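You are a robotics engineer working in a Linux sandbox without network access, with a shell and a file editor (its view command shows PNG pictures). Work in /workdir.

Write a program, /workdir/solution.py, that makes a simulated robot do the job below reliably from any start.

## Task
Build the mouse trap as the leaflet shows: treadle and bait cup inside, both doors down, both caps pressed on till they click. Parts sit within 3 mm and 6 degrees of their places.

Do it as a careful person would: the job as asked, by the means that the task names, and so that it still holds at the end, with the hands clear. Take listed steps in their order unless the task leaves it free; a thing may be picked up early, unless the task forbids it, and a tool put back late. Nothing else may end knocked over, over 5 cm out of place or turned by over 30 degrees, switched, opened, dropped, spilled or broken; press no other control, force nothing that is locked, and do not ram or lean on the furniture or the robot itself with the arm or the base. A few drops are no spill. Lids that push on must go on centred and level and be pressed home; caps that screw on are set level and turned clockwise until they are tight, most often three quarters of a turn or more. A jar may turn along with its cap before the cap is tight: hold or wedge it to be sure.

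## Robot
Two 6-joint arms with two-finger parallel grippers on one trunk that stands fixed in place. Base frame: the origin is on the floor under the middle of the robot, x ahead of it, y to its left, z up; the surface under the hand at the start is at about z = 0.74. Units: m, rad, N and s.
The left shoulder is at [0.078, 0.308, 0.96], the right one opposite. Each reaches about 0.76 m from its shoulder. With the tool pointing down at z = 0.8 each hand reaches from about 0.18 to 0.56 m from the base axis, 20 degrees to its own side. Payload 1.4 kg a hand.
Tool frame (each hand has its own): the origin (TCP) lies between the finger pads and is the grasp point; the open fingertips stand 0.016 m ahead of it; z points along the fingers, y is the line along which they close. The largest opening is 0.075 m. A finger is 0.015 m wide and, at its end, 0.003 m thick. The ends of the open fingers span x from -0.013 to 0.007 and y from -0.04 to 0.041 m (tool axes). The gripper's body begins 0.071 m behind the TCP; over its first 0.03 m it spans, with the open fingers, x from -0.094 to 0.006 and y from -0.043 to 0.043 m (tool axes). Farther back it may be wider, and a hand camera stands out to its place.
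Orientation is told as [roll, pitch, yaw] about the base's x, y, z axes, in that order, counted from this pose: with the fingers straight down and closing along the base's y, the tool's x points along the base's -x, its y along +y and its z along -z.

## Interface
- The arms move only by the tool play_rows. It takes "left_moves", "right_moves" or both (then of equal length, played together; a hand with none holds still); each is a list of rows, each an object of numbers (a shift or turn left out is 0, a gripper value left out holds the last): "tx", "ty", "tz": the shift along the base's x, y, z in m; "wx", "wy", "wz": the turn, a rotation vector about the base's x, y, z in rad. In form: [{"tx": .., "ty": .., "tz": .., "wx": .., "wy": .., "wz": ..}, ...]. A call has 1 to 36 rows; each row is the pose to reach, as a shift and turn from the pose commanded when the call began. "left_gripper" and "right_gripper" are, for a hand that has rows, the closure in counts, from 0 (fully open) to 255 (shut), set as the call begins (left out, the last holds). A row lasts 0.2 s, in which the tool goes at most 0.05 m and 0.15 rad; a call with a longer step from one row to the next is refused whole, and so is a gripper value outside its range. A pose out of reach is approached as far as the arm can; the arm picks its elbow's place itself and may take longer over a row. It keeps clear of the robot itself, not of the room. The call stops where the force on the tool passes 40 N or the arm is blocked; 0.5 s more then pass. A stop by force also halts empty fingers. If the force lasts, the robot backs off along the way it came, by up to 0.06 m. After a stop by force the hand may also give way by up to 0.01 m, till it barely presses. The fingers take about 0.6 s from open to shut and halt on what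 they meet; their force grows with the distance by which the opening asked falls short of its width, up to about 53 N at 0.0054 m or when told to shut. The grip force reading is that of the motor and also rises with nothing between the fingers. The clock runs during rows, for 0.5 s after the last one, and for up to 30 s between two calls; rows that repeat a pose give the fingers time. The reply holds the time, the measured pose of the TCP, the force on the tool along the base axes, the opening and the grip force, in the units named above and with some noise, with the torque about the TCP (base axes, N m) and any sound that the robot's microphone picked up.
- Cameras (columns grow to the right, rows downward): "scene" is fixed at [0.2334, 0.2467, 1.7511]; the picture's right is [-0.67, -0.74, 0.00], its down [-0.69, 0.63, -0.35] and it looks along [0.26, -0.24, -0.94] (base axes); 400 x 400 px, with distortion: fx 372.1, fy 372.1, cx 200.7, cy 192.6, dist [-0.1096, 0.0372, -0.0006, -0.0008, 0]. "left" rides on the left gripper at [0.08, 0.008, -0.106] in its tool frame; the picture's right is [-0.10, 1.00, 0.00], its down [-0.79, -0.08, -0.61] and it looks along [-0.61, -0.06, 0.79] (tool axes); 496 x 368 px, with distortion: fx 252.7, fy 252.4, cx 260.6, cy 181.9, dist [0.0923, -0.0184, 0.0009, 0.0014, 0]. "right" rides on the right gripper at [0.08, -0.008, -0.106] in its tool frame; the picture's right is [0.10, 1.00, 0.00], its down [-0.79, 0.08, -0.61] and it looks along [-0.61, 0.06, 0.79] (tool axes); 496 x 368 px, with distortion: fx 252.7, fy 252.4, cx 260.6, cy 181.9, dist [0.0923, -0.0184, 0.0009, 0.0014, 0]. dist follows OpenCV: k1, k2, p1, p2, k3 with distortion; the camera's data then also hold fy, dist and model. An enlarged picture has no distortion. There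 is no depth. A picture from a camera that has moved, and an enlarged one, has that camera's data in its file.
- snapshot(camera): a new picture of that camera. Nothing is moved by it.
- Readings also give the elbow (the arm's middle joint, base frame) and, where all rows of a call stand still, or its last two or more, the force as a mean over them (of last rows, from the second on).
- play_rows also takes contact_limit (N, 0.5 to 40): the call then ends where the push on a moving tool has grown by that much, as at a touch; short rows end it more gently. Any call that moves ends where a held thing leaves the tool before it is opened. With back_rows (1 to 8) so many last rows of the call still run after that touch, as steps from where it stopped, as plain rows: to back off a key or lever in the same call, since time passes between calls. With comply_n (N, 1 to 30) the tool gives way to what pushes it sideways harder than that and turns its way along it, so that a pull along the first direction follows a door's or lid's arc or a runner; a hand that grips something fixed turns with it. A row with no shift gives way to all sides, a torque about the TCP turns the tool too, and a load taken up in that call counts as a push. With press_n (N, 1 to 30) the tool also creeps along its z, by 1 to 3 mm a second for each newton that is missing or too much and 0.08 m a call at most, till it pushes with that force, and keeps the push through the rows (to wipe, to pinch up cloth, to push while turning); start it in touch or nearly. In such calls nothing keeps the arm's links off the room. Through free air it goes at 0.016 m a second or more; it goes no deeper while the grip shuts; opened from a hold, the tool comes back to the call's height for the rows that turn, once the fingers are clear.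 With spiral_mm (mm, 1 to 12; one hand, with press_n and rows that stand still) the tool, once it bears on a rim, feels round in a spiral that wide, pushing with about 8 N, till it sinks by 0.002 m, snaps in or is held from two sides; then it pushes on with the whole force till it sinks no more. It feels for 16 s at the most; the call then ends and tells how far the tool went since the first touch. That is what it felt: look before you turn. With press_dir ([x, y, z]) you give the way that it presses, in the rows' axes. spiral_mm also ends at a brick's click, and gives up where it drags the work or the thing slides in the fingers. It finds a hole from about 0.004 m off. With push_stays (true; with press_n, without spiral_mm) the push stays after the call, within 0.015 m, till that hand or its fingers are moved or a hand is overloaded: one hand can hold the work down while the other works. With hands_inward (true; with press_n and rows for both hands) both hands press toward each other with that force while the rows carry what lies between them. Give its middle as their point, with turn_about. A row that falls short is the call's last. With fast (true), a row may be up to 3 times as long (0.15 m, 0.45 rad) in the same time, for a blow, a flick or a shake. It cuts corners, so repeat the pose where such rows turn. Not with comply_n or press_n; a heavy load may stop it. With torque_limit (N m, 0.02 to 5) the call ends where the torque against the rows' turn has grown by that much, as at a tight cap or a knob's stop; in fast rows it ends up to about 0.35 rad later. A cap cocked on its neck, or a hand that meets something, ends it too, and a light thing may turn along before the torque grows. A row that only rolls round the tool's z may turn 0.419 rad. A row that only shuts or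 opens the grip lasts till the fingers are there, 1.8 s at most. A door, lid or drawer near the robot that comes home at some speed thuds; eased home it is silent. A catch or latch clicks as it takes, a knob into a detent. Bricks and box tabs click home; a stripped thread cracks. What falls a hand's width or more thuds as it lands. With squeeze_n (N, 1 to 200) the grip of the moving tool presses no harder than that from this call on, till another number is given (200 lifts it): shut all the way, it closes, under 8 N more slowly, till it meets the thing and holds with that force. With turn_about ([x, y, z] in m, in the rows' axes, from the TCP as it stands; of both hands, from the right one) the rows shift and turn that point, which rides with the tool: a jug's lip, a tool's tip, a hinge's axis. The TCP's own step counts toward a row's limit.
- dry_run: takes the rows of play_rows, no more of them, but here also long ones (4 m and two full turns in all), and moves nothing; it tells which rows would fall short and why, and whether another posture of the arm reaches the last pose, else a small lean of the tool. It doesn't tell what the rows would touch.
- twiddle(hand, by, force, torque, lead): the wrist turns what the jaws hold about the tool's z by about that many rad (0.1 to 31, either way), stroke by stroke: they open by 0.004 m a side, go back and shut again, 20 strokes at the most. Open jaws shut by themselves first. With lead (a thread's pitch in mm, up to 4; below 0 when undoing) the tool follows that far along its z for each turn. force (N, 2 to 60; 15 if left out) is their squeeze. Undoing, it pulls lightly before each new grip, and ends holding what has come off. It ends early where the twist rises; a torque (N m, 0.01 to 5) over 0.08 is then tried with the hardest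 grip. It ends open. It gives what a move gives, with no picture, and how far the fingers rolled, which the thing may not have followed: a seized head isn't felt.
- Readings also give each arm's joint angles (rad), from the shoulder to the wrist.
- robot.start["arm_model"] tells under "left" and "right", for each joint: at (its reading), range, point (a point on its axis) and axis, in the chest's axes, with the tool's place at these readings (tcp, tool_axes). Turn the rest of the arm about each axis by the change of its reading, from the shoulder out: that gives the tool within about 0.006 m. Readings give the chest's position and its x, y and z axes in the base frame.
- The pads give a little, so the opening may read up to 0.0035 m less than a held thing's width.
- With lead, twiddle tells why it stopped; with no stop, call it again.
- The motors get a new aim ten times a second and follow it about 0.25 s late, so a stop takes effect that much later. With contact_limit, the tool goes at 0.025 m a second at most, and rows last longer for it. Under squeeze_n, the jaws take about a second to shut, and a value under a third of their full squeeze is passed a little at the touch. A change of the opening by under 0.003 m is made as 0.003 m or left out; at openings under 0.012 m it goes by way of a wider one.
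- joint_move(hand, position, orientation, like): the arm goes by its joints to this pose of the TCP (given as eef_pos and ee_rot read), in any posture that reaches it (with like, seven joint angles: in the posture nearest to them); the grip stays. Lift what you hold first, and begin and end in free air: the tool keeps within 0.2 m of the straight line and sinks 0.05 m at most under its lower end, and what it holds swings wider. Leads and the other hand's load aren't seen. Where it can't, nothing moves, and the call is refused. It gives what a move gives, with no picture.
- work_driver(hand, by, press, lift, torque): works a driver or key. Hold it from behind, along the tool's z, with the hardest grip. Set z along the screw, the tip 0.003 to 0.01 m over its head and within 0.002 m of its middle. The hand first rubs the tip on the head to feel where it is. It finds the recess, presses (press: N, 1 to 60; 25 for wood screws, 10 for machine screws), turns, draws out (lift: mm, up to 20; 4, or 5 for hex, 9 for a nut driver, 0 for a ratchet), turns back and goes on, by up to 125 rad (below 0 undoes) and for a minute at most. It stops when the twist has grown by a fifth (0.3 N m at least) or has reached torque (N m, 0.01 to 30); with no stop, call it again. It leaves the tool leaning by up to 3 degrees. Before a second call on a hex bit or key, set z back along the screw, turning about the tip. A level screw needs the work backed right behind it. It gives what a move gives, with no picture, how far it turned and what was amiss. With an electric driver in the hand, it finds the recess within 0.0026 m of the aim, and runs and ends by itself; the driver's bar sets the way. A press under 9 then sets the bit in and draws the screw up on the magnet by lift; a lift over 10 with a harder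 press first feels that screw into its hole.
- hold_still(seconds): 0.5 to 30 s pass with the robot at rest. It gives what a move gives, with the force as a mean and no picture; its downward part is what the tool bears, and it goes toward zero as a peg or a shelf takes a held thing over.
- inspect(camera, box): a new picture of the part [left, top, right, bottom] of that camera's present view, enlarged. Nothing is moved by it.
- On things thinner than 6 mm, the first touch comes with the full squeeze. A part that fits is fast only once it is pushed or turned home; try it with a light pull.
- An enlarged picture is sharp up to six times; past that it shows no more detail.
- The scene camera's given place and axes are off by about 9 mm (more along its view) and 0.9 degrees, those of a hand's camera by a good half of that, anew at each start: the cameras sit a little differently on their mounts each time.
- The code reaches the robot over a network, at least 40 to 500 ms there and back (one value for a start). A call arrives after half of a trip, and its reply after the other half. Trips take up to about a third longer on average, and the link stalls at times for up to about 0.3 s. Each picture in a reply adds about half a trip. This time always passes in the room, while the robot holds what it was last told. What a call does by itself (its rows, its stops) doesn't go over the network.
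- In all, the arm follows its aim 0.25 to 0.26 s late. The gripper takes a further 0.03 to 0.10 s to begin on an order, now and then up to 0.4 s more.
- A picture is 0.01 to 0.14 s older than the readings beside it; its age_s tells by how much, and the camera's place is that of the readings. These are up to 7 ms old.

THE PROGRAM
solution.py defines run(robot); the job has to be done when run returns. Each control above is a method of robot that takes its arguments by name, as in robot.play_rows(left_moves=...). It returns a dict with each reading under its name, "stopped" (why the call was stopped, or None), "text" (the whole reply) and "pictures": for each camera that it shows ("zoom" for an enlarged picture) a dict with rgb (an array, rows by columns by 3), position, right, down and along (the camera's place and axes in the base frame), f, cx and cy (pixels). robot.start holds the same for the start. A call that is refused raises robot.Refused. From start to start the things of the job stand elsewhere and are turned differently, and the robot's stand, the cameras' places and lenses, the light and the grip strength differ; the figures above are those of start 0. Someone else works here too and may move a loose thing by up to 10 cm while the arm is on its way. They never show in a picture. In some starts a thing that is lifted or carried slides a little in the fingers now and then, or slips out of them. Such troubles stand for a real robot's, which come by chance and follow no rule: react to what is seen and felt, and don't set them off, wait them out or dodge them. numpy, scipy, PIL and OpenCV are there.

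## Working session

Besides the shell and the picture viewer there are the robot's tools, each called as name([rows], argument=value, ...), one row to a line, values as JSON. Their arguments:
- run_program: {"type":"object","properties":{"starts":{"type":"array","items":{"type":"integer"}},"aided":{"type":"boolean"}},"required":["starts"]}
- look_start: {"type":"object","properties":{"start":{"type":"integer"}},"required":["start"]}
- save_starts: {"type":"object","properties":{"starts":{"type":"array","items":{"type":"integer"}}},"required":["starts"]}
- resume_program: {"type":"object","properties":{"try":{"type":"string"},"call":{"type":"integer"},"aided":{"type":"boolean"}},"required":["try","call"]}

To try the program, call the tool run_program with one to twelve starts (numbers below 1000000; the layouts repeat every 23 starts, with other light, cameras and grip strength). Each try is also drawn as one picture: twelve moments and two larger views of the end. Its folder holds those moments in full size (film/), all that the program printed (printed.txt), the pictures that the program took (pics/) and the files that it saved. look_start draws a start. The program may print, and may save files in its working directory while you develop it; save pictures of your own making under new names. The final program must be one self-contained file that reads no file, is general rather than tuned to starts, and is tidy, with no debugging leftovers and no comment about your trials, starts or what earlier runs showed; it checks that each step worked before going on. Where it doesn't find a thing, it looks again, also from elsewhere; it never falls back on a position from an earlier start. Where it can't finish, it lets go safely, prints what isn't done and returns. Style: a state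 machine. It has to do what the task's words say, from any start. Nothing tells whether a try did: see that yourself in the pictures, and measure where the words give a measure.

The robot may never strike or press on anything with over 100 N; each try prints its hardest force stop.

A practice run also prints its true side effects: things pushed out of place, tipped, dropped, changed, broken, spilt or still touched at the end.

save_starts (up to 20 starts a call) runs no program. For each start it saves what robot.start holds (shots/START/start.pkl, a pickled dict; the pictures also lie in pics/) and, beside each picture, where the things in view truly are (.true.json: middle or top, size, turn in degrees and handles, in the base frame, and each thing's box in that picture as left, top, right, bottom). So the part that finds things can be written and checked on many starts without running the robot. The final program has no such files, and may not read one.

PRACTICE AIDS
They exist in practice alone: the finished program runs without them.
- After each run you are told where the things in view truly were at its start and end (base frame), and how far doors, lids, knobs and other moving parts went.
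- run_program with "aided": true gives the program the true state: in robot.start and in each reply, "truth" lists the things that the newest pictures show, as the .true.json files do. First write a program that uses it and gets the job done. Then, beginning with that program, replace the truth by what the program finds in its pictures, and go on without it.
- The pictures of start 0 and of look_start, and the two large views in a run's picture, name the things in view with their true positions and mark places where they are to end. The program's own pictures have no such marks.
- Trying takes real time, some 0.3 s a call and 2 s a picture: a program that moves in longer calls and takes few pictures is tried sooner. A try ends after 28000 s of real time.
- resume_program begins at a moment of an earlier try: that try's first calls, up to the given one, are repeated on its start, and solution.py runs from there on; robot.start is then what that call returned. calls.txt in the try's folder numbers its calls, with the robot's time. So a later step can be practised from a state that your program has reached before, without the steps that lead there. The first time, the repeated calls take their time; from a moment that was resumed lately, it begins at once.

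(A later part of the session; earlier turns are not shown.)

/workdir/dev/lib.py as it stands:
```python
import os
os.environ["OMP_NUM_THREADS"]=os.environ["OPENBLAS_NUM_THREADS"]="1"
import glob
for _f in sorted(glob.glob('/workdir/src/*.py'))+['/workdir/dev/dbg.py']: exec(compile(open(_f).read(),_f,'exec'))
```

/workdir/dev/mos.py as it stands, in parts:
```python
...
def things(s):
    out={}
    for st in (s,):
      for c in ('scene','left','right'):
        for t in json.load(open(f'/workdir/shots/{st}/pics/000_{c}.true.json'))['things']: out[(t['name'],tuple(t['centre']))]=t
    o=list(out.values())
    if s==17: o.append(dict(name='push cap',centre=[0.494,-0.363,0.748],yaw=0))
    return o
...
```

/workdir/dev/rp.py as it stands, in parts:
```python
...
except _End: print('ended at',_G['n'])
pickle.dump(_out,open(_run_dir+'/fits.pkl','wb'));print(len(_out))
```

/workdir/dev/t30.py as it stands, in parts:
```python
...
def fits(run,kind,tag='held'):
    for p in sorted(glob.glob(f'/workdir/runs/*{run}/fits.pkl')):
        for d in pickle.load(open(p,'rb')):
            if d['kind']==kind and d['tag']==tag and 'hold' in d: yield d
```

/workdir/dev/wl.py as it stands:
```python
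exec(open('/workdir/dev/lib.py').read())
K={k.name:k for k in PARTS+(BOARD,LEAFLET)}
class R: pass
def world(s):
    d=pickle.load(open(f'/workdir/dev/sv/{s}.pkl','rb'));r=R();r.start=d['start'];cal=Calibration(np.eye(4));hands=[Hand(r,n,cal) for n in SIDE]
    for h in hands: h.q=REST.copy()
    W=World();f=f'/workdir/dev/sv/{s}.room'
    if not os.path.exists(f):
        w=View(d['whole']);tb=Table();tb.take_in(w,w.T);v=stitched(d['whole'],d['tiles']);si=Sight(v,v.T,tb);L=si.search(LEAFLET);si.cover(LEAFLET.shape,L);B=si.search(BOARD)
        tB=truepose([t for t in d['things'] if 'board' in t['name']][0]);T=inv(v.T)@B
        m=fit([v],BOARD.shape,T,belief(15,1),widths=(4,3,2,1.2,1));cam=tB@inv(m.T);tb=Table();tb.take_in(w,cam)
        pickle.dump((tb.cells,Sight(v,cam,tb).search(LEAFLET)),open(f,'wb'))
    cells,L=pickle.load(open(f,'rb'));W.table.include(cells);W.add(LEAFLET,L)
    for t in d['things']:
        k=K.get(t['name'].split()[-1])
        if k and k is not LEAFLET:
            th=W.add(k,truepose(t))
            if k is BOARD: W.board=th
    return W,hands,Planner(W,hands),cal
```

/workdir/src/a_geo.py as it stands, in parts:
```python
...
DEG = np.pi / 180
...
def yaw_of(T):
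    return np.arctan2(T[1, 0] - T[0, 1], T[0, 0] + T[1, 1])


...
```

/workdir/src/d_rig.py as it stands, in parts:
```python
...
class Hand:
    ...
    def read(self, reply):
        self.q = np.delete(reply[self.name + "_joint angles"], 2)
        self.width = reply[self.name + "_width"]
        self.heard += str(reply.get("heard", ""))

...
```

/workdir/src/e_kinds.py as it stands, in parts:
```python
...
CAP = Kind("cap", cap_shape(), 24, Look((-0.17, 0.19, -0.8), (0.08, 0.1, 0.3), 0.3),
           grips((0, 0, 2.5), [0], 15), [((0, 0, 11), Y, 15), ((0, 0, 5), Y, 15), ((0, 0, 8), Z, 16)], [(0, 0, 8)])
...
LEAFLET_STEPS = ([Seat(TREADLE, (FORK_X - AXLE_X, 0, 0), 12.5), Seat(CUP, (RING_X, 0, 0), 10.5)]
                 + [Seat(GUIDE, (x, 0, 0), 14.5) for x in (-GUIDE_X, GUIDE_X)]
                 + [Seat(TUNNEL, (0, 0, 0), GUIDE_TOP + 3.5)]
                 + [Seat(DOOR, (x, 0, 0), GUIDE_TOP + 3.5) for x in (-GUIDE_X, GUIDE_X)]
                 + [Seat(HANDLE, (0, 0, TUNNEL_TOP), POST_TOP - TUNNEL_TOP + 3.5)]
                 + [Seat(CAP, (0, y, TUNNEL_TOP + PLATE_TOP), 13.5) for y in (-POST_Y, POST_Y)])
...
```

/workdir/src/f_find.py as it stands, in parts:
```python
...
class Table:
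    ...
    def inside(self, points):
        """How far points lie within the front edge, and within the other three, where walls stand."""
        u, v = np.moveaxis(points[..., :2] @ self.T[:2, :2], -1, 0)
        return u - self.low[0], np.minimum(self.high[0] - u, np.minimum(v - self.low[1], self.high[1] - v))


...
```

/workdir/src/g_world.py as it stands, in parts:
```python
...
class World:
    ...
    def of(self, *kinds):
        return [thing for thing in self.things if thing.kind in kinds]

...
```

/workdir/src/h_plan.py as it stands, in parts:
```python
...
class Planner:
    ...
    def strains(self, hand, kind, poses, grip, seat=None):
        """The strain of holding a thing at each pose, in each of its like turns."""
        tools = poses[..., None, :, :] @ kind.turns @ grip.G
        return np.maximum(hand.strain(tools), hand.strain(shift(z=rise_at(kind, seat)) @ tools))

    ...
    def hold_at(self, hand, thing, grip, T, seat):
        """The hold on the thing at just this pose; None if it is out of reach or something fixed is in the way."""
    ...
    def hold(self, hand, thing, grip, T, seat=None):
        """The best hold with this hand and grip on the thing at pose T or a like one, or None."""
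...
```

run_program(starts=[89,81,125,112,104,120,107,114,110,92,93,105])

```text
start 89: the program ran to its end; ended at 1343 s after 778 calls; force stops 0; side effects: none; picture: runs/036_start89/film.png
truly, at the start (base frame, m): trap board middle [0.496, 0.094, 0.784], turned -71.0 degrees; trap treadle middle [0.372, 0.262, 0.754], turned -99.0 degrees; bait cup middle [0.488, 0.275, 0.752], turned -83.0 degrees; mesh tunnel middle [0.582, 0.338, 0.77], turned -81.0 degrees; carrying handle middle [0.494, -0.316, 0.759], turned -31.0 degrees; door guide middle [0.548, 0.508, 0.779], turned -83.0 degrees; drop door middle [0.56, -0.151, 0.797], turned -90.0 degrees; door guide middle [0.434, 0.419, 0.779], turned -119.0 degrees; drop door middle [0.56, -0.207, 0.797], turned -90.0 degrees; push cap middle [0.378, 0.153, 0.748], turned -129.0 degrees; push cap middle [0.53, -0.105, 0.748], turned 134.0 degrees
truly, at the end (base frame, m): trap board middle [0.4, -0.022, 0.784], turned -86.0 degrees; trap treadle middle [0.398, 0.001, 0.768], turned -86.0 degrees; bait cup middle [0.403, -0.06, 0.766], turned -138.0 degrees; mesh tunnel middle [0.4, -0.022, 0.784], turned 94.0 degrees; carrying handle middle [0.4, -0.023, 0.833], turned -86.0 degrees; door guide middle [0.406, -0.101, 0.793], turned -85.0 degrees; drop door middle [0.395, 0.056, 0.805], turned -85.0 degrees; door guide middle [0.394, 0.056, 0.793], turned -86.0 degrees; drop door middle [0.407, -0.102, 0.805], turned -85.0 degrees; push cap middle [0.357, -0.026, 0.827], turned -110.0 degrees; push cap middle [0.443, -0.019, 0.827], turned 32.0 degrees
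The trap is built.
calls 778 cpu 208

start 81: the program ran to its end; ended at 1108 s after 777 calls; force stops 0; side effects: none; picture: runs/036_start81/film.png
truly, at the start (base frame, m): trap board middle [0.524, 0.052, 0.784], turned -55.0 degrees; trap treadle middle [0.388, 0.216, 0.754], turned -175.0 degrees; bait cup middle [0.546, 0.243, 0.752], turned 165.0 degrees; mesh tunnel middle [0.61, 0.345, 0.77], turned -84.0 degrees; carrying handle middle [0.729, -0.218, 0.759], turned 54.0 degrees; door guide middle [0.466, 0.423, 0.779], turned -123.0 degrees; drop door middle [0.56, -0.201, 0.797], turned -90.0 degrees; door guide middle [0.385, 0.296, 0.779], turned -108.0 degrees; drop door middle [0.56, -0.257, 0.797], turned -90.0 degrees; push cap middle [0.428, -0.228, 0.748], turned 137.0 degrees; push cap middle [0.514, -0.117, 0.748], turned -66.0 degrees
truly, at the end (base frame, m): trap board middle [0.424, -0.045, 0.784], turned -85.0 degrees; trap treadle middle [0.423, -0.022, 0.768], turned -85.0 degrees; bait cup middle [0.427, -0.083, 0.766], turned 108.0 degrees; mesh tunnel middle [0.424, -0.045, 0.784], turned -85.0 degrees; carrying handle middle [0.424, -0.046, 0.833], turned 95.0 degrees; door guide middle [0.417, 0.033, 0.793], turned -85.0 degrees; drop door middle [0.418, 0.033, 0.805], turned -85.0 degrees; door guide middle [0.43, -0.124, 0.793], turned -86.0 degrees; drop door middle [0.429, -0.124, 0.805], turned -85.0 degrees; push cap middle [0.467, -0.042, 0.827], turned 156.0 degrees; push cap middle [0.381, -0.049, 0.827], turned -60.0 degrees
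The trap is built.
calls 777 cpu 169

start 125: the program ran to its end; ended at 1581 s after 1026 calls; force stops 0; side effects: none; picture: runs/036_start125/film.png
truly, at the start (base frame, m): trap board middle [0.422, -0.183, 0.784], turned 20.0 degrees; trap treadle middle [0.295, -0.087, 0.754], turned 25.0 degrees; bait cup middle [0.491, -0.011, 0.752], turned -111.0 degrees; mesh tunnel middle [0.603, -0.071, 0.77], turned -6.0 degrees; carrying handle middle [0.426, -0.362, 0.759], turned 139.0 degrees; door guide middle [0.653, 0.074, 0.779], turned -149.0 degrees; drop door middle [0.254, -0.397, 0.797], turned -135.0 degrees; door guide middle [0.536, 0.071, 0.779], turned -117.0 degrees; drop door middle [0.214, -0.436, 0.797], turned -135.0 degrees; push cap middle [0.254, -0.14, 0.748], turned -11.0 degrees; mouse trap leaflet middle [0.631, -0.344, 0.873], turned -135.0 degrees
truly, at the end (base frame, m): trap board middle [0.423, -0.183, 0.784], turned 20.0 degrees; trap treadle middle [0.401, -0.191, 0.768], turned 20.0 degrees; bait cup middle [0.459, -0.17, 0.766], turned -121.0 degrees; mesh tunnel middle [0.424, -0.183, 0.784], turned 20.0 degrees; carrying handle middle [0.423, -0.183, 0.833], turned 20.0 degrees; door guide middle [0.497, -0.156, 0.793], turned -160.0 degrees; drop door middle [0.349, -0.21, 0.805], turned -161.0 degrees; door guide middle [0.348, -0.21, 0.793], turned -160.0 degrees; drop door middle [0.498, -0.156, 0.805], turned 20.0 degrees; push cap middle [0.437, -0.223, 0.827], turned -126.0 degrees; mouse trap leaflet middle [0.631, -0.344, 0.873], turned -135.0 degrees
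There is no way to fetch the cap.
There is no way to fetch the cap.
The cap is nowhere to be seen.
There is no way to fetch the cap.
There is no way to fetch the cap.
Not built in: cap
calls 1026 cpu 502

start 112: the program ran to its end; ended at 1026 s after 695 calls; force stops 0; side effects: none; picture: runs/036_start112/film.png
truly, at the start (base frame, m): trap board middle [0.496, 0.094, 0.784], turned -71.0 degrees; trap treadle middle [0.372, 0.262, 0.754], turned -99.0 degrees; bait cup middle [0.488, 0.275, 0.752], turned -83.0 degrees; mesh tunnel middle [0.582, 0.338, 0.77], turned -81.0 degrees; carrying handle middle [0.494, -0.316, 0.759], turned -31.0 degrees; door guide middle [0.548, 0.508, 0.779], turned -83.0 degrees; drop door middle [0.56, -0.151, 0.797], turned -90.0 degrees; door guide middle [0.434, 0.419, 0.779], turned -119.0 degrees; drop door middle [0.56, -0.207, 0.797], turned -90.0 degrees; push cap middle [0.378, 0.153, 0.748], turned -129.0 degrees; push cap middle [0.53, -0.105, 0.748], turned 134.0 degrees
truly, at the end (base frame, m): trap board middle [0.397, -0.019, 0.784], turned -86.0 degrees; trap treadle middle [0.395, 0.004, 0.768], turned -86.0 degrees; bait cup middle [0.4, -0.057, 0.766], turned -139.0 degrees; mesh tunnel middle [0.397, -0.019, 0.784], turned -86.0 degrees; carrying handle middle [0.397, -0.019, 0.833], turned -86.0 degrees; door guide middle [0.403, -0.098, 0.793], turned -86.0 degrees; drop door middle [0.392, 0.06, 0.805], turned -86.0 degrees; door guide middle [0.391, 0.059, 0.793], turned -86.0 degrees; drop door middle [0.402, -0.098, 0.805], turned -86.0 degrees; push cap middle [0.354, -0.022, 0.827], turned -104.0 degrees; push cap middle [0.44, -0.016, 0.827], turned 32.0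 degrees
The trap is built.
calls 695 cpu 198

start 104: the program ran to its end; ended at 1184 s after 873 calls; force stops 0; side effects: none; picture: runs/036_start104/film.png
truly, at the start (base frame, m): trap board middle [0.524, 0.052, 0.784], turned -55.0 degrees; trap treadle middle [0.388, 0.216, 0.754], turned -175.0 degrees; bait cup middle [0.546, 0.243, 0.752], turned 165.0 degrees; mesh tunnel middle [0.61, 0.345, 0.77], turned -84.0 degrees; carrying handle middle [0.729, -0.218, 0.759], turned 54.0 degrees; door guide middle [0.466, 0.423, 0.779], turned -123.0 degrees; drop door middle [0.56, -0.201, 0.797], turned -90.0 degrees; door guide middle [0.385, 0.296, 0.779], turned -108.0 degrees; drop door middle [0.56, -0.257, 0.797], turned -90.0 degrees; push cap middle [0.428, -0.228, 0.748], turned 137.0 degrees; push cap middle [0.514, -0.117, 0.748], turned -66.0 degrees
truly, at the end (base frame, m): trap board middle [0.45, -0.045, 0.784], turned -55.0 degrees; trap treadle middle [0.437, -0.026, 0.768], turned -55.0 degrees; bait cup middle [0.472, -0.076, 0.766], turned 124.0 degrees; mesh tunnel middle [0.45, -0.044, 0.784], turned -55.0 degrees; carrying handle middle [0.45, -0.045, 0.833], turned 125.0 degrees; door guide middle [0.405, 0.02, 0.793], turned -55.0 degrees; drop door middle [0.495, -0.109, 0.805], turned -55.0 degrees; door guide middle [0.495, -0.11, 0.793], turned 125.0 degrees; drop door middle [0.406, 0.021, 0.805], turned -55.0 degrees; push cap middle [0.414, -0.069, 0.827], turned 156.0 degrees; push cap middle [0.485, -0.02, 0.827], turned 10.0 degrees
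carry: the treadle has slipped out of the fingers
The trap is built.
calls 873 cpu 224

start 120: the program ran to its end; ended at 999 s after 655 calls; force stops 0; side effects: none; picture: runs/036_start120/film.png
truly, at the start (base frame, m): trap board middle [0.538, 0.047, 0.784], turned -73.0 degrees; trap treadle middle [0.362, 0.144, 0.754], turned 46.0 degrees; bait cup middle [0.406, 0.232, 0.752], turned 33.0 degrees; mesh tunnel middle [0.502, 0.316, 0.77], turned 121.0 degrees; carrying handle middle [0.404, -0.016, 0.759], turned 24.0 degrees; door guide middle [0.43, 0.464, 0.779], turned -93.0 degrees; drop door middle [0.51, -0.201, 0.797], turned -90.0 degrees; door guide middle [0.322, 0.245, 0.779], turned -97.0 degrees; drop door middle [0.51, -0.257, 0.797], turned -90.0 degrees; push cap middle [0.367, 0.062, 0.748], turned 164.0 degrees; push cap middle [0.4, -0.238, 0.748], turned 30.0 degrees; mouse trap leaflet middle [0.744, 0.058, 0.873], turned -91.0 degrees
truly, at the end (base frame, m): trap board middle [0.377, -0.082, 0.784], turned -103.0 degrees; trap treadle middle [0.383, -0.06, 0.768], turned -102.0 degrees; bait cup middle [0.369, -0.119, 0.766], turned 22.0 degrees; mesh tunnel middle [0.378, -0.081, 0.784], turned 77.0 degrees; carrying handle middle [0.378, -0.083, 0.833], turned -102.0 degrees; door guide middle [0.36, -0.16, 0.793], turned -103.0 degrees; drop door middle [0.361, -0.16, 0.805], turned -102.0 degrees; door guide middle [0.395, -0.005, 0.793], turned -102.0 degrees; drop door middle [0.395, -0.006, 0.805], turned -102.0 degrees; push cap middle [0.335, -0.073, 0.827], turned 109.0 degrees; push cap middle [0.419, -0.092, 0.827], turned 35.0 degrees
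The trap is built.
calls 655 cpu 179

start 107: the program ran to its end; ended at 1044 s after 705 calls; force stops 0; side effects: none; picture: runs/036_start107/film.png
truly, at the start (base frame, m): trap board middle [0.452, 0.211, 0.784], turned 109.0 degrees; trap treadle middle [0.333, -0.009, 0.754], turned 153.0 degrees; bait cup middle [0.313, 0.422, 0.752], turned -18.0 degrees; mesh tunnel middle [0.395, 0.539, 0.77], turned 152.0 degrees; carrying handle middle [0.325, -0.239, 0.759], turned -163.0 degrees; door guide middle [0.407, 0.421, 0.779], turned -74.0 degrees; drop door middle [0.46, -0.151, 0.797], turned -90.0 degrees; door guide middle [0.364, 0.372, 0.779], turned -94.0 degrees; drop door middle [0.46, -0.207, 0.797], turned -90.0 degrees; push cap middle [0.246, 0.251, 0.748], turned -43.0 degrees; push cap middle [0.229, 0.159, 0.748], turned -22.0 degrees
truly, at the end (base frame, m): trap board middle [0.327, -0.003, 0.784], turned 94.0 degrees; trap treadle middle [0.33, -0.026, 0.768], turned 94.0 degrees; bait cup middle [0.325, 0.035, 0.766], turned -147.0 degrees; mesh tunnel middle [0.328, -0.002, 0.784], turned 93.0 degrees; carrying handle middle [0.327, -0.003, 0.833], turned -86.0 degrees; door guide middle [0.323, 0.076, 0.793], turned -86.0 degrees; drop door middle [0.334, -0.081, 0.805], turned -86.0 degrees; door guide middle [0.333, -0.082, 0.793], turned -86.0 degrees; drop door middle [0.323, 0.077, 0.805], turned -86.0 degrees; push cap middle [0.285, -0.006, 0.827], turned 20.0 degrees; push cap middle [0.37, 0.0, 0.827], turned 43.0 degrees
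The trap is built.
calls 705 cpu 197

start 114: the program ran to its end; ended at 880 s after 644 calls; force stops 0; side effects: none; picture: runs/036_start114/film.png
truly, at the start (base frame, m): trap board middle [0.502, 0.118, 0.784], turned 101.0 degrees; trap treadle middle [0.374, -0.03, 0.754], turned 40.0 degrees; bait cup middle [0.614, 0.34, 0.752], turned -179.0 degrees; mesh tunnel middle [0.602, 0.439, 0.77], turned -50.0 degrees; carrying handle middle [0.537, -0.329, 0.759], turned -58.0 degrees; door guide middle [0.395, 0.49, 0.779], turned -70.0 degrees; drop door middle [0.56, -0.151, 0.797], turned -90.0 degrees; door guide middle [0.394, 0.318, 0.779], turned -112.0 degrees; drop door middle [0.56, -0.207, 0.797], turned -90.0 degrees; push cap middle [0.372, 0.26, 0.748], turned 6.0 degrees; push cap middle [0.433, -0.11, 0.748], turned -176.0 degrees
truly, at the end (base frame, m): trap board middle [0.456, 0.032, 0.784], turned 131.0 degrees; trap treadle middle [0.472, 0.014, 0.768], turned 132.0 degrees; bait cup middle [0.431, 0.06, 0.766], turned 117.0 degrees; mesh tunnel middle [0.456, 0.032, 0.784], turned -49.0 degrees; carrying handle middle [0.456, 0.031, 0.833], turned -48.0 degrees; door guide middle [0.404, 0.09, 0.793], turned -48.0 degrees; drop door middle [0.509, -0.026, 0.805], turned -48.0 degrees; door guide middle [0.509, -0.027, 0.793], turned 131.0 degrees; drop door middle [0.403, 0.09, 0.805], turned -48.0 degrees; push cap middle [0.488, 0.06, 0.827], turned 32.0 degrees; push cap middle [0.424, 0.003, 0.827], turned -120.0 degrees
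The trap is built.
calls 644 cpu 146

start 110: the program ran to its end; ended at 1189 s after 783 calls; force stops 0; side effects: none; picture: runs/036_start110/film.png
truly, at the start (base frame, m): trap board middle [0.576, -0.159, 0.784], turned 58.0 degrees; trap treadle middle [0.449, -0.041, 0.754], turned -75.0 degrees; bait cup middle [0.408, -0.392, 0.752], turned 106.0 degrees; mesh tunnel middle [0.738, -0.033, 0.77], turned 101.0 degrees; carrying handle middle [0.312, -0.279, 0.759], turned 46.0 degrees; door guide middle [0.611, 0.054, 0.779], turned -117.0 degrees; drop door middle [0.289, -0.432, 0.797], turned -135.0 degrees; door guide middle [0.52, 0.009, 0.779], turned -168.0 degrees; drop door middle [0.25, -0.472, 0.797], turned -135.0 degrees; push cap middle [0.398, -0.316, 0.748], turned 49.0 degrees; push cap middle [0.431, -0.152, 0.748], turned 124.0 degrees; mouse trap leaflet middle [0.66, -0.376, 0.873], turned -134.0 degrees
truly, at the end (base frame, m): trap board middle [0.51, -0.188, 0.784], turned 58.0 degrees; trap treadle middle [0.498, -0.208, 0.768], turned 58.0 degrees; bait cup middle [0.53, -0.156, 0.766], turned 133.0 degrees; mesh tunnel middle [0.51, -0.189, 0.784], turned 58.0 degrees; carrying handle middle [0.51, -0.188, 0.833], turned 58.0 degrees; door guide middle [0.552, -0.122, 0.793], turned -122.0 degrees; drop door middle [0.468, -0.255, 0.805], turned 58.0 degrees; door guide middle [0.468, -0.255, 0.793], turned 58.0 degrees; drop door middle [0.553, -0.123, 0.805], turned -122.0 degrees; push cap middle [0.473, -0.165, 0.827], turned 46.0 degrees; push cap middle [0.546, -0.211, 0.827], turned 121.0 degrees
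The trap is built.
calls 783 cpu 242

start 92: the program ran to its end; ended at 1064 s after 737 calls; force stops 0; side effects: none; picture: runs/036_start92/film.png
truly, at the start (base frame, m): trap board middle [0.526, 0.098, 0.784], turned -89.0 degrees; trap treadle middle [0.38, 0.027, 0.754], turned 2.0 degrees; bait cup middle [0.473, -0.074, 0.752], turned -75.0 degrees; mesh tunnel middle [0.565, 0.332, 0.77], turned -70.0 degrees; carrying handle middle [0.429, -0.288, 0.759], turned -121.0 degrees; door guide middle [0.406, 0.372, 0.779], turned -74.0 degrees; drop door middle [0.56, -0.201, 0.797], turned -90.0 degrees; door guide middle [0.43, 0.273, 0.779], turned -104.0 degrees; drop door middle [0.56, -0.257, 0.797], turned -90.0 degrees; push cap middle [0.522, -0.134, 0.748], turned 14.0 degrees; mouse trap leaflet middle [0.731, 0.099, 0.873], turned -91.0 degrees
truly, at the end (base frame, m): trap board middle [0.408, -0.037, 0.784], turned -89.0 degrees; trap treadle middle [0.408, -0.014, 0.768], turned -89.0 degrees; bait cup middle [0.409, -0.076, 0.766], turned -75.0 degrees; mesh tunnel middle [0.409, -0.038, 0.784], turned -89.0 degrees; carrying handle middle [0.409, -0.037, 0.833], turned -89.0 degrees; door guide middle [0.41, -0.116, 0.793], turned -89.0 degrees; drop door middle [0.407, 0.042, 0.805], turned -89.0 degrees; door guide middle [0.407, 0.041, 0.793], turned -89.0 degrees; drop door middle [0.411, -0.117, 0.805], turned 91.0 degrees; push cap middle [0.451, -0.036, 0.827], turned 28.0 degrees; push cap middle [0.365, -0.038, 0.827], turned 81.0 degrees
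The trap is built.
calls 737 cpu 167

start 93: the program ran to its end; ended at 1161 s after 895 calls; force stops 0; side effects: none; picture: runs/036_start93/film.png
truly, at the start (base frame, m): trap board middle [0.51, 0.072, 0.784], turned 82.0 degrees; trap treadle middle [0.628, 0.241, 0.754], turned 59.0 degrees; bait cup middle [0.503, 0.384, 0.752], turned 97.0 degrees; mesh tunnel middle [0.597, 0.373, 0.77], turned 109.0 degrees; carrying handle middle [0.374, -0.022, 0.759], turned -36.0 degrees; door guide middle [0.39, 0.364, 0.779], turned -103.0 degrees; drop door middle [0.56, -0.251, 0.797], turned -90.0 degrees; door guide middle [0.426, 0.259, 0.779], turned -94.0 degrees; drop door middle [0.56, -0.307, 0.797], turned -90.0 degrees; push cap middle [0.494, -0.17, 0.748], turned -111.0 degrees; push cap middle [0.433, -0.18, 0.748], turned -10.0 degrees
truly, at the end (base frame, m): trap board middle [0.411, -0.029, 0.784], turned 97.0 degrees; trap treadle middle [0.414, -0.052, 0.768], turned 96.0 degrees; bait cup middle [0.406, 0.009, 0.766], turned -2.0 degrees; mesh tunnel middle [0.411, -0.028, 0.784], turned 97.0 degrees; carrying handle middle [0.411, -0.029, 0.833], turned -83.0 degrees; door guide middle [0.402, 0.049, 0.793], turned -83.0 degrees; drop door middle [0.403, 0.05, 0.805], turned -83.0 degrees; door guide middle [0.42, -0.107, 0.793], turned -83.0 degrees; drop door middle [0.419, -0.107, 0.805], turned -83.0 degrees; push cap middle [0.454, -0.024, 0.827], turned -103.0 degrees; push cap middle [0.368, -0.034, 0.827], turned -3.0 degrees
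carry: the handle has slipped out of the fingers
carry: the cup has slipped out of the fingers
carry: the arm was stopped
recover: the cup has slipped out of the fingers
The trap is built.
calls 895 cpu 227

start 105: the program ran to its end; ended at 2333 s after 1724 calls; force stops 0; side effects: none; picture: runs/036_start105/film.png
truly, at the start (base frame, m): trap board middle [0.523, 0.127, 0.784], turned 117.0 degrees; trap treadle middle [0.424, -0.118, 0.754], turned -6.0 degrees; bait cup middle [0.369, 0.182, 0.752], turned 9.0 degrees; mesh tunnel middle [0.624, 0.384, 0.77], turned 74.0 degrees; carrying handle middle [0.364, -0.239, 0.759], turned 44.0 degrees; door guide middle [0.484, 0.38, 0.779], turned -84.0 degrees; drop door middle [0.51, -0.201, 0.797], turned -90.0 degrees; door guide middle [0.353, 0.326, 0.779], turned -101.0 degrees; drop door middle [0.51, -0.257, 0.797], turned -90.0 degrees; push cap middle [0.423, -0.055, 0.748], turned -7.0 degrees; push cap middle [0.593, -0.111, 0.748], turned 66.0 degrees
truly, at the end (base frame, m): trap board middle [0.344, -0.016, 0.784], turned 87.0 degrees; trap treadle middle [0.344, -0.039, 0.768], turned 87.0 degrees; bait cup middle [0.346, 0.022, 0.766], turned -72.0 degrees; mesh tunnel middle [0.624, 0.384, 0.77], turned 74.0 degrees; carrying handle middle [0.364, -0.239, 0.759], turned 44.0 degrees; door guide middle [0.38, -0.445, 0.748], turned 91.0 degrees; drop door middle [0.51, -0.201, 0.797], turned -90.0 degrees; door guide middle [0.348, 0.063, 0.793], turned -94.0 degrees; drop door middle [0.51, -0.257, 0.797], turned -90.0 degrees; push cap middle [0.473, -0.098, 0.748], turned -7.0 degrees; push cap middle [0.593, -0.111, 0.748], turned 66.0 degrees
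carry: the arm was stopped
recover: the cup has slipped out of the fingers
carry: the guide has slipped out of the fingers
The guide is nowhere to be seen.
The guide is nowhere to be seen.
The guide is nowhere to be seen.
The guide is nowhere to be seen.
The guide is nowhere to be seen.
Not built in: guide, tunnel, door, door, handle, cap, cap
calls 1724 cpu 2387
```

```bash
cd /workdir/dev; grep -n "MOVE\|TROUBLE\|STOP\|HUNT\|stock\|forget\|SURVEY" ../runs/036_start125/notes.txt | cut -c1-200 | sed -n '1,70p'
```

```text
2:[0 0s]  forget board
27:[60 92s]  stock ['door', 'guide', 'guide', 'treadle', 'cup', 'tunnel', 'handle', 'cap', 'cap'] missing ['door']
28:[60 92s] SURVEY cpu 16
29:[70 92s]  stock ['door', 'guide', 'guide', 'treadle', 'cup', 'tunnel', 'handle', 'cap', 'cap'] missing ['door']
30:[82 108s]  stock ['door', 'guide', 'guide', 'treadle', 'cup', 'tunnel', 'handle', 'cap', 'cap', 'door'] missing []
32:[82 108s] MOVE treadle right lean 0 w4 cost 0.0 0.0 [ 0.2903 -0.0843] -> seat
76:[131 202s]  forget treadle
82:[136 210s] MOVE cup right lean 24 w24 cost 0.2 0.2 [ 0.4854 -0.0096] -> seat
85:[139 244s]  forget door
88:[140 244s] SURVEY cpu 96
89:[152 252s]  stock ['guide', 'guide', 'cup', 'tunnel', 'handle', 'cap', 'cap', 'door'] missing ['door']
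90:[164 262s]  stock ['guide', 'guide', 'cup', 'tunnel', 'handle', 'cap', 'cap', 'door', 'door'] missing []
92:[164 262s] MOVE cup right lean 24 w24 cost 0.2 0.2 [ 0.4877 -0.0111] -> seat
129:[204 335s]  forget cup
135:[209 342s] MOVE guide left lean 36 w16 cost 0.6 0.8 [0.5326 0.0717] -> seat
170:[248 404s]  forget guide
176:[253 412s] MOVE guide left lean 46 w16 cost 2.0 1.5 [0.649  0.0751] -> seat
211:[291 470s]  forget guide
226:[306 490s] MOVE tunnel right lean 36 w56 cost 0.7 0.6 [ 0.5995 -0.0706] -> seat
235:[313 523s] MOVE tunnel right lean 24 w56 cost 1.2 0.5 [ 0.6005 -0.0718] -> seat
240:[317 540s] MOVE tunnel left lean 46 w56 cost 2.0 1.4 [ 0.6638 -0.014 ] -> [0.475 0.   ]
264:[355 612s] MOVE tunnel right lean 12 w56 cost 0.5 0.4 [ 0.4804 -0.0028] -> seat
311:[418 704s]  forget tunnel
317:[423 715s] MOVE door right lean 0 w39 cost 0.1 0.2 [ 0.2501 -0.3957] -> seat
360:[485 797s]  forget door
366:[490 808s] MOVE door right lean 24 w39 cost 0.8 0.2 [ 0.2104 -0.4353] -> seat
399:[545 885s]  forget door
405:[550 896s] MOVE handle right lean 0 w13 cost 0.1 0.2 [ 0.4218 -0.362 ] -> seat
438:[588 956s]  forget handle
444:[593 965s] MOVE cap right lean 12 w15 cost 0.0 0.0 [ 0.2495 -0.1394] -> seat
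490:[638 1042s]  forget cap
496:[643 1051s]  forget cap
498:[643 1051s] SURVEY cpu 262
499:[655 1063s]  stock ['cap'] missing []
501:[655 1063s]  forget cap
503:[655 1063s] SURVEY cpu 271
504:[665 1063s]  stock [] missing ['cap']
505:[677 1084s]  stock [] missing ['cap']
506:[688 1090s]  stock [] missing ['cap']
507:[691 1101s]  stock [] missing ['cap']
508:[693 1104s]  stock [] missing ['cap']
509:[695 1109s]  stock [] missing ['cap']
510:[697 1111s]  stock [] missing ['cap']
511:[700 1119s]  stock [] missing ['cap']
512:[702 1122s]  stock [] missing ['cap']
513:[704 1127s]  stock [] missing ['cap']
514:[706 1132s]  stock [] missing ['cap']
516:[706 1132s] HUNT cpu 278
520:[742 1154s]  HUNTED 1 cap [(0, 0.24), (0, 0.26), (0, 0.08), (0, 0.08)] NONE
524:[779 1209s]  HUNTED 2 cap [(0, 0.0), (0, 0.0), (0, 0.18), (0, 0.18)] NONE
528:[828 1265s]  HUNTED 3 cap [(0, 0.0), (0, 0.0), (0, 0.15), (0, 0.15)] NONE
532:[865 1317s]  HUNTED 4 cap [(0, 0.35), (0, 0.41), (0, 0.05), (0, 0.09)] NONE
536:[915 1386s]  HUNTED 5 cap [(7, 0.4), (6, 0.39), (3, 0.38), (1, 0.36)] NONE
540:[952 1437s]  HUNTED 6 cap [(0, 0.24), (0, 0.21), (0, 0.2), (0, 0.22)] NONE
544:[989 1495s]  HUNTED 7 cap [(0, 0.18), (0, 0.31), (0, 0.27), (0, 0.32)] NONE
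546:[1001 1534s] SURVEY cpu 477
547:[1012 1541s]  stock ['cap'] missing []
549:[1012 1541s]  forget cap
551:[1012 1541s] SURVEY cpu 490
552:[1022 1541s]  stock ['cap'] missing []
554:[1022 1541s]  forget cap
```

View /workdir/runs/036_start125/film.png

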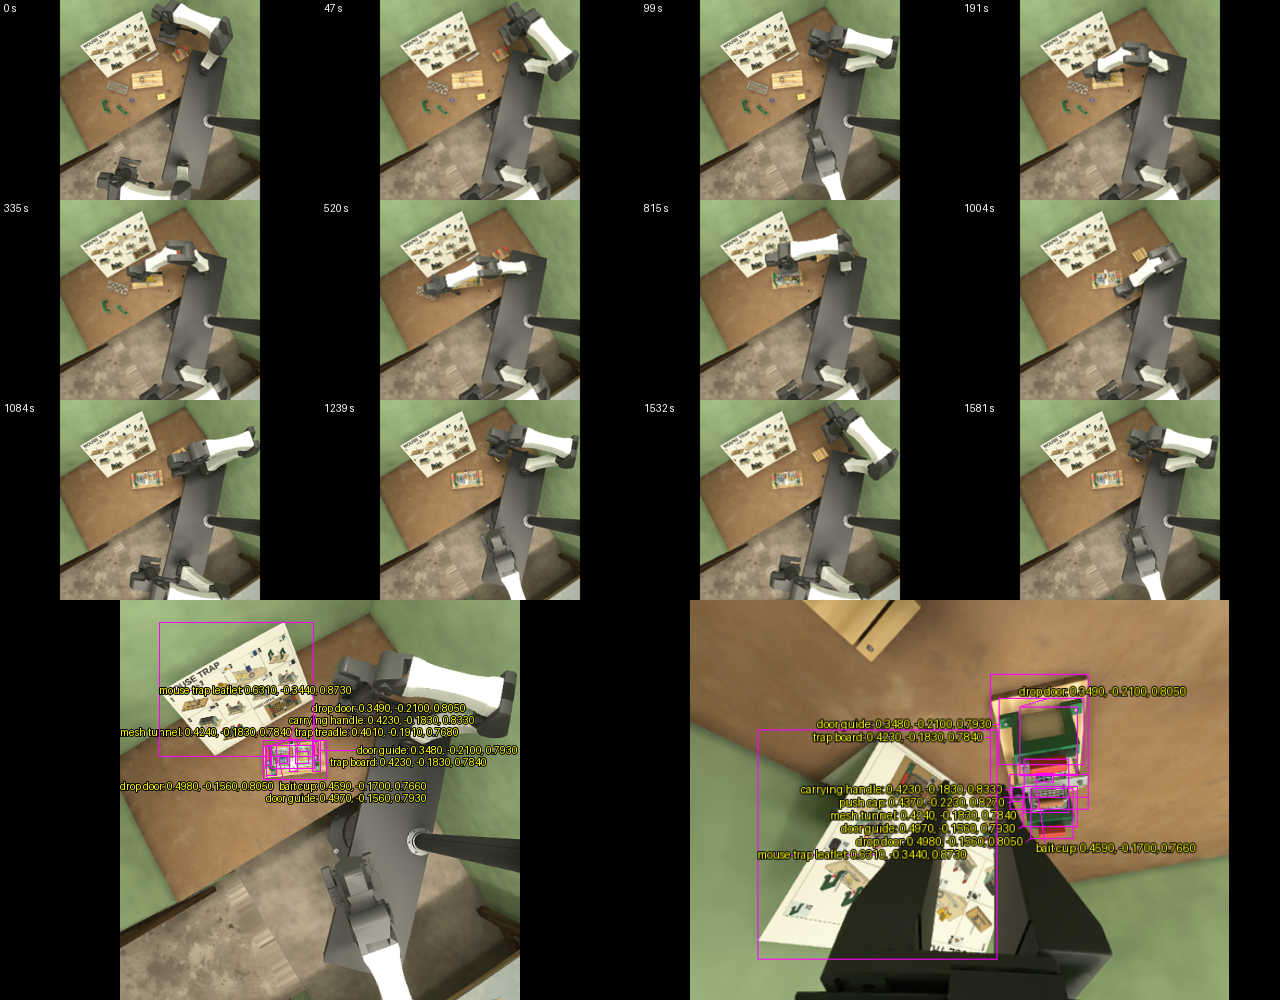

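```bash
cd /workdir/dev; python - <<'E'
exec(open('/workdir/dev/wl.py').read())
W,hands,P,cal=world(10)
print([(t.kind.name,t.T[:2,3].round(3)) for t in W.things])
E
cat > t33.py <<'E'
import sys
src=open('/workdir/dev/rp.py').read().replace("pickle.dump(_out,open(_run_dir+'/fits.pkl','wb'));print(len(_out))","")
exec(src)
j=_job[0];W=j.world
print([(t.kind.name,t.T[:2,3].round(3)) for t in W.things])
pickle.dump(dict(things=[(t.kind.name,t.T) for t in W.things[1:]],built=[(LEAFLET_STEPS.index(s),T) for s,T in W.built.items()],cells=W.table.cells,x=j.calibration.x),open('/workdir/dev/sv/state_%s_%s.pkl'%tuple(sys.argv[1:3]),'wb'))
E
python t33.py 036_start125 90 | tail -1; grep -n "MOVE\|TROUBLE\|STOP\|HUNT\|forget\|SURVEY" ../runs/036_start105/notes.txt | cut -c1-200 | sed -n '1,60p'
```

```text
[("robot's frame", array([0., 0.])), ('leaflet', array([ 0.63 , -0.343])), ('board', array([ 0.422, -0.182])), ('treadle', array([ 0.295, -0.086])), ('cup', array([ 0.491, -0.011])), ('tunnel', array([ 0.603, -0.071])), ('handle', array([ 0.426, -0.362])), ('guide', array([0.653, 0.074])), ('door', array([ 0.254, -0.397])), ('door rack', array([ 0.254, -0.397])), ('guide', array([0.536, 0.071])), ('door', array([ 0.214, -0.436])), ('door rack', array([ 0.214, -0.436])), ('cap', array([ 0.175, -0.27 ])), ('cap', array([ 0.254, -0.14 ]))]
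[("robot's frame", array([0., 0.])), ('board', array([ 0.418, -0.182])), ('leaflet', array([ 0.627, -0.343])), ('door', array([ 0.624, -0.05 ])), ('door rack', array([ 0.624, -0.05 ])), ('guide', array([0.649, 0.075])), ('guide', array([0.533, 0.072])), ('treadle', array([ 0.293, -0.083])), ('cup', array([ 0.485, -0.01 ])), ('tunnel', array([ 0.599, -0.071])), ('handle', array([ 0.422, -0.362])), ('cap', array([ 0.17 , -0.269])), ('cap', array([ 0.249, -0.139])), ('door', array([ 0.21 , -0.435])), ('door rack', array([ 0.21 , -0.435]))]
2:[0 0s]  forget board
28:[60 86s] SURVEY cpu 16
30:[60 86s] MOVE treadle right lean 12 w4 cost 0.0 0.0 [ 0.4266 -0.1219] -> [ 0.35  -0.375]
52:[95 148s] MOVE cap right lean 12 w15 cost 0.0 0.0 [ 0.4255 -0.0591] -> [ 0.475 -0.1  ]
76:[132 202s] MOVE board left lean 5 w6 cost 0.3 0.0 [0.5239 0.1238] -> [ 0.35  -0.025]
97:[164 255s] MOVE treadle right lean 12 w4 cost 0.0 0.0 [ 0.3486 -0.3749] -> seat
132:[203 314s]  forget treadle
138:[208 322s] MOVE cup left lean 12 w24 cost 0.0 0.0 [0.3696 0.1785] -> seat
152:[229 362s] STOP stopped in row 9 (left hand): the held thing left the tool; the commanded pose is now the measured one
153:[229 362s] TROUBLE the arm was stopped
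155:[230 363s] TROUBLE the cup has slipped out of the fingers
157:[230 363s]  forget cup
165:[250 384s] HUNT cpu 53
169:[287 409s]  HUNTED 1 cup [(109, 0.65), (108, 0.65), (85, 0.61), (85, 0.61)] at [0.346 0.02  0.763] up [0.87 0.03 0.49] low 13.1
171:[287 409s] MOVE cup right lean 36 w24 cost 0.2 0.4 [0.3464 0.0199] -> [ 0.35  -0.375]
193:[327 506s] MOVE cup right lean 12 w24 cost 0.0 0.0 [ 0.3461 -0.3743] -> seat
226:[363 557s]  forget cup
232:[368 564s] MOVE guide left lean 12 w16 cost 0.0 0.0 [0.3538 0.3227] -> seat
267:[408 622s]  forget guide
273:[413 630s] MOVE guide left lean 12 w16 cost 0.0 0.6 [0.4852 0.3767] -> seat
291:[438 672s] STOP stopped in row 12 (left hand): the held thing left the tool; the commanded pose is now the measured one
292:[438 672s] TROUBLE the guide has slipped out of the fingers
294:[438 672s]  forget guide
306:[462 693s] HUNT cpu 128
310:[498 711s]  HUNTED 2 guide [(300, 0.7), (300, 0.7), (300, 0.7), (300, 0.7)] at [ 0.343 -0.105  0.766] up [ 0.97 -0.   -0.24] low -1.0
312:[498 711s] MOVE guide right lean 55 w10 cost 0.4 0.5 [ 0.3432 -0.1047] -> [ 0.375 -0.425]
330:[537 803s]  forget guide
332:[537 803s] HUNT cpu 189
336:[573 821s]  HUNTED 3 guide [(0, 0.19), (0, 0.19), (0, 0.24), (0, 0.17)] NONE
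340:[610 877s]  HUNTED 4 guide [(0, 0.0), (0, 0.0), (0, 0.35), (0, 0.31)] NONE
344:[659 936s]  HUNTED 5 guide [(0, 0.0), (0, 0.0), (0, 0.2), (0, 0.18)] NONE
348:[696 992s]  HUNTED 6 guide [(0, 0.0), (0, 0.0), (0, 0.43), (0, 0.29)] NONE
352:[733 1050s]  HUNTED 7 guide [(20, 0.42), (7, 0.38), (0, 0.0), (0, 0.0)] NONE
356:[770 1103s]  HUNTED 8 guide [(23, 0.39), (22, 0.39), (19, 0.38), (19, 0.38)] NONE
358:[792 1142s] SURVEY cpu 879
371:[842 1197s] HUNT cpu 888
375:[891 1226s]  HUNTED 9 guide [(0, 0.0), (0, 0.0), (0, 0.21), (0, 0.22)] NONE
379:[928 1284s]  HUNTED 10 guide [(0, 0.0), (0, 0.0), (0, 0.46), (0, 0.33)] NONE
383:[965 1341s]  HUNTED 11 guide [(19, 0.42), (0, 0.0), (0, 0.0), (0, 0.3)] NONE
387:[1002 1398s]  HUNTED 12 guide [(0, 0.0), (0, 0.0), (0, 0.24), (0, 0.18)] NONE
389:[1024 1437s] SURVEY cpu 1249
402:[1074 1493s] HUNT cpu 1260
406:[1123 1524s]  HUNTED 13 guide [(0, 0.0), (0, 0.0), (0, 0.17), (0, 0.21)] NONE
410:[1160 1580s]  HUNTED 14 guide [(0, 0.0), (0, 0.0), (0, 0.47), (0, 0.28)] NONE
414:[1197 1637s]  HUNTED 15 guide [(48, 0.49), (21, 0.42), (11, 0.38), (7, 0.38)] NONE
418:[1234 1695s]  HUNTED 16 guide [(0, 0.0), (0, 0.0), (0, 0.21), (0, 0.14)] NONE
420:[1256 1734s] SURVEY cpu 1650
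433:[1306 1789s] HUNT cpu 1658
437:[1355 1818s]  HUNTED 17 guide [(0, 0.0), (0, 0.0), (0, 0.17), (0, 0.19)] NONE
441:[1392 1874s]  HUNTED 18 guide [(0, 0.0), (0, 0.0), (0, 0.26), (0, 0.45)] NONE
445:[1429 1931s]  HUNTED 19 guide [(0, 0.0), (0, 0.0), (0, 0.33), (0, 0.28)] NONE
449:[1466 1988s]  HUNTED 20 guide [(0, 0.0), (0, 0.0), (0, 0.25), (0, 0.26)] NONE
451:[1488 2028s] SURVEY cpu 2029
464:[1538 2080s] HUNT cpu 2036
468:[1587 2110s]  HUNTED 21 guide [(0, 0.0), (0, 0.0), (0, 0.21), (0, 0.16)] NONE
472:[1624 2167s]  HUNTED 22 guide [(0, 0.0), (0, 0.0), (0, 0.47), (0, 0.28)] NONE
476:[1661 2224s]  HUNTED 23 guide [(13, 0.4), (0, 0.0), (0, 0.0), (0, 0.32)] NONE
480:[1698 2282s]  HUNTED 24 guide [(0, 0.0), (0, 0.0), (0, 0.22), (0, 0.17)] NONE
```

View /workdir/runs/036_start105/film.png

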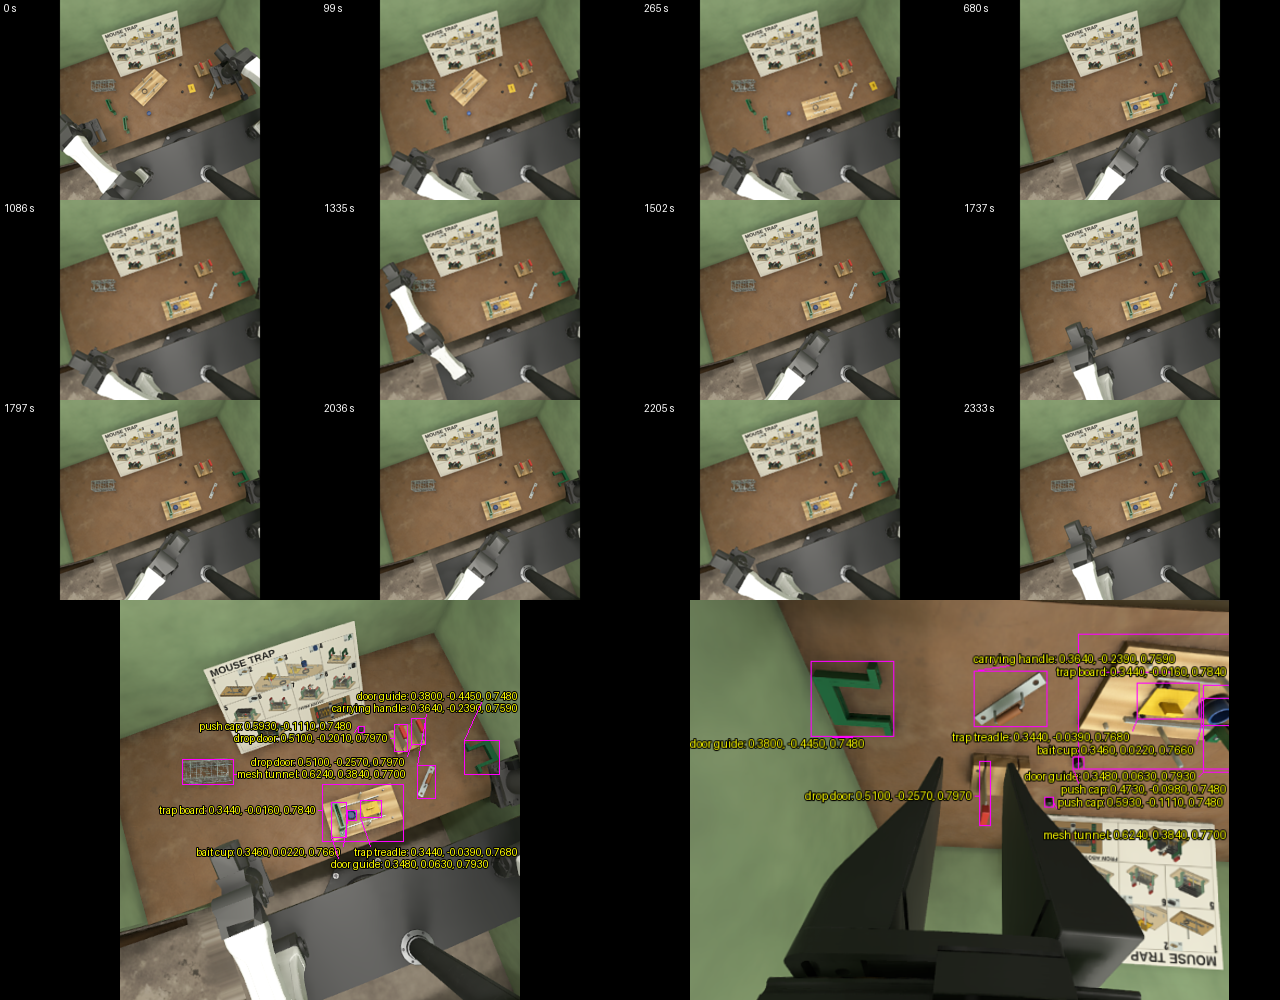

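```bash
cd /workdir/dev; cat > t35.py <<'E'
exec(open('/workdir/dev/wl.py').read())
W,hands,P,cal=world(10)
cap=min(W.of(CAP),key=lambda t:t.T[0,3])
for x in (0.18,0.175,0.17,0.165,0.16,0.155):
    cap.T[0,3]=x;t=time.time();out=[]
    for g in CAP.grips:
        h=P.hold(hands[1],cap,g,cap.T)
        if h: out.append('%.0f:y%.0f c%.1f'%(np.arcsin(-g.G[0,2]*-1)/DEG,yaw_of(h.T)/DEG,h.cost))
    print(x,out,'%.0fs'%(time.time()-t))
cap.T[0,3]=0.17
for g in CAP.grips:
    st=P.strains(hands[1],CAP,cap.T,g);print('%.0f'%(np.arcsin(g.G[0,2])/DEG),' '.join('-' if not np.isfinite(s) else ('O' if P.hold_at(hands[1],cap,g,cap.T@CAP.turns[k],None) else 'x') for k,s in enumerate(st)))
print(W.table.inside(cap.T[:3,3]))
E
python t35.py; grep -n "def balls" -B8 -A14 ../src/a_geo.py; grep -n "def tool_pose" -A5 ../src/a_geo.py;grep -n "def within_limits" -A8 ../src/a_geo.py
```

```text
0.18 ['-36:y15 c1.2'] 1s
0.175 ['-36:y-0 c1.2'] 1s
0.17 [] 1s
0.165 [] 1s
0.16 [] 1s
0.155 [] 1s
-36 x x x x x x x x x x x x x x x x x - - - - - - -
-15 - x x x x x x x x x x x x x x x - - - - - - - -
0 - - - x x x x x x x x x x x - - - - - - - - - -
12 - - - - - - - - - - - - - - - - - - - - - - - -
24 - - x - - - - - - - - - - - x - - - - - - - - -
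36 - - - - - - - - - - - - - - - - - - - - - - - -
46 - - - - - - - - - - - - - - - - - - - - - - - -
54 - - - - - - - - - - - - - - - - - - - - - - - -
62 - - - - - - - - - - - - - - - - - - - - - - - -
(np.float64(0.11667263048616366), np.float64(0.31819807050002824))
167-BALLS = ([(0, (0, 0, z), 0.046) for z in (0, 0.07, 0.14, 0.2, 0.264)]
168-         + [(1, (-0.06, 0, z), 0.046) for z in (0.01, 0.07, 0.13, 0.19, 0.245)]
169-         + [(3, (0, 0, 0), 0.046), (3, (-0.065, 0, 0), 0.044)]
170-         + [(4, (-0.044, 0, -0.115), 0.04), (4, (-0.065, 0, -0.07), 0.055), (4, (-0.02, 0, -0.07), 0.055),
171-            (4, (-0.01, 0, -0.02), 0.048), (4, (0.085, 0, -0.117), 0.03)])
172-RADII, ARM_BALLS = np.array([radius for _, _, radius in BALLS]), 12
173-
174-
175:def balls(name, q):
176-    frames = links(name, q)
177-    return np.stack([frames[k][..., :3, :3] @ centre + frames[k][..., :3, 3] for k, centre, _ in BALLS], -2)
161:def tool_pose(p, yaw=0.0, lean=0.0):
162-    """The tool at p, its camera behind it as seen along yaw, its fingers leaning ahead by lean."""
163-    return flat(*p, yaw) @ turn(1, -lean) @ DOWN
164-
165-
166-# Balls that cover the arm: frame (as in links), centre and radius.
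145:def within_limits(q, spare, elbow):
146-    return (q > LOW + spare).all(-1) & (q < HIGH - spare).all(-1) & (q[..., 2] > elbow)
147-
148-
149-def gravity_load(name, q):
150-    """Torque of the arm's weight on each joint, in N m."""
151-    frames = links(name, q)[:4]
152-    centres = [apply(T, c) for T, c in zip(frames, [(0, 0, 0.13), (-0.05, 0, 0.12), (0, 0, 0.05), (0, 0, 0.06)])]
153-    axes = [T[:3, 1] for T in frames[:3]] + [-SIDE[name] * frames[3][:3, 0]]
```

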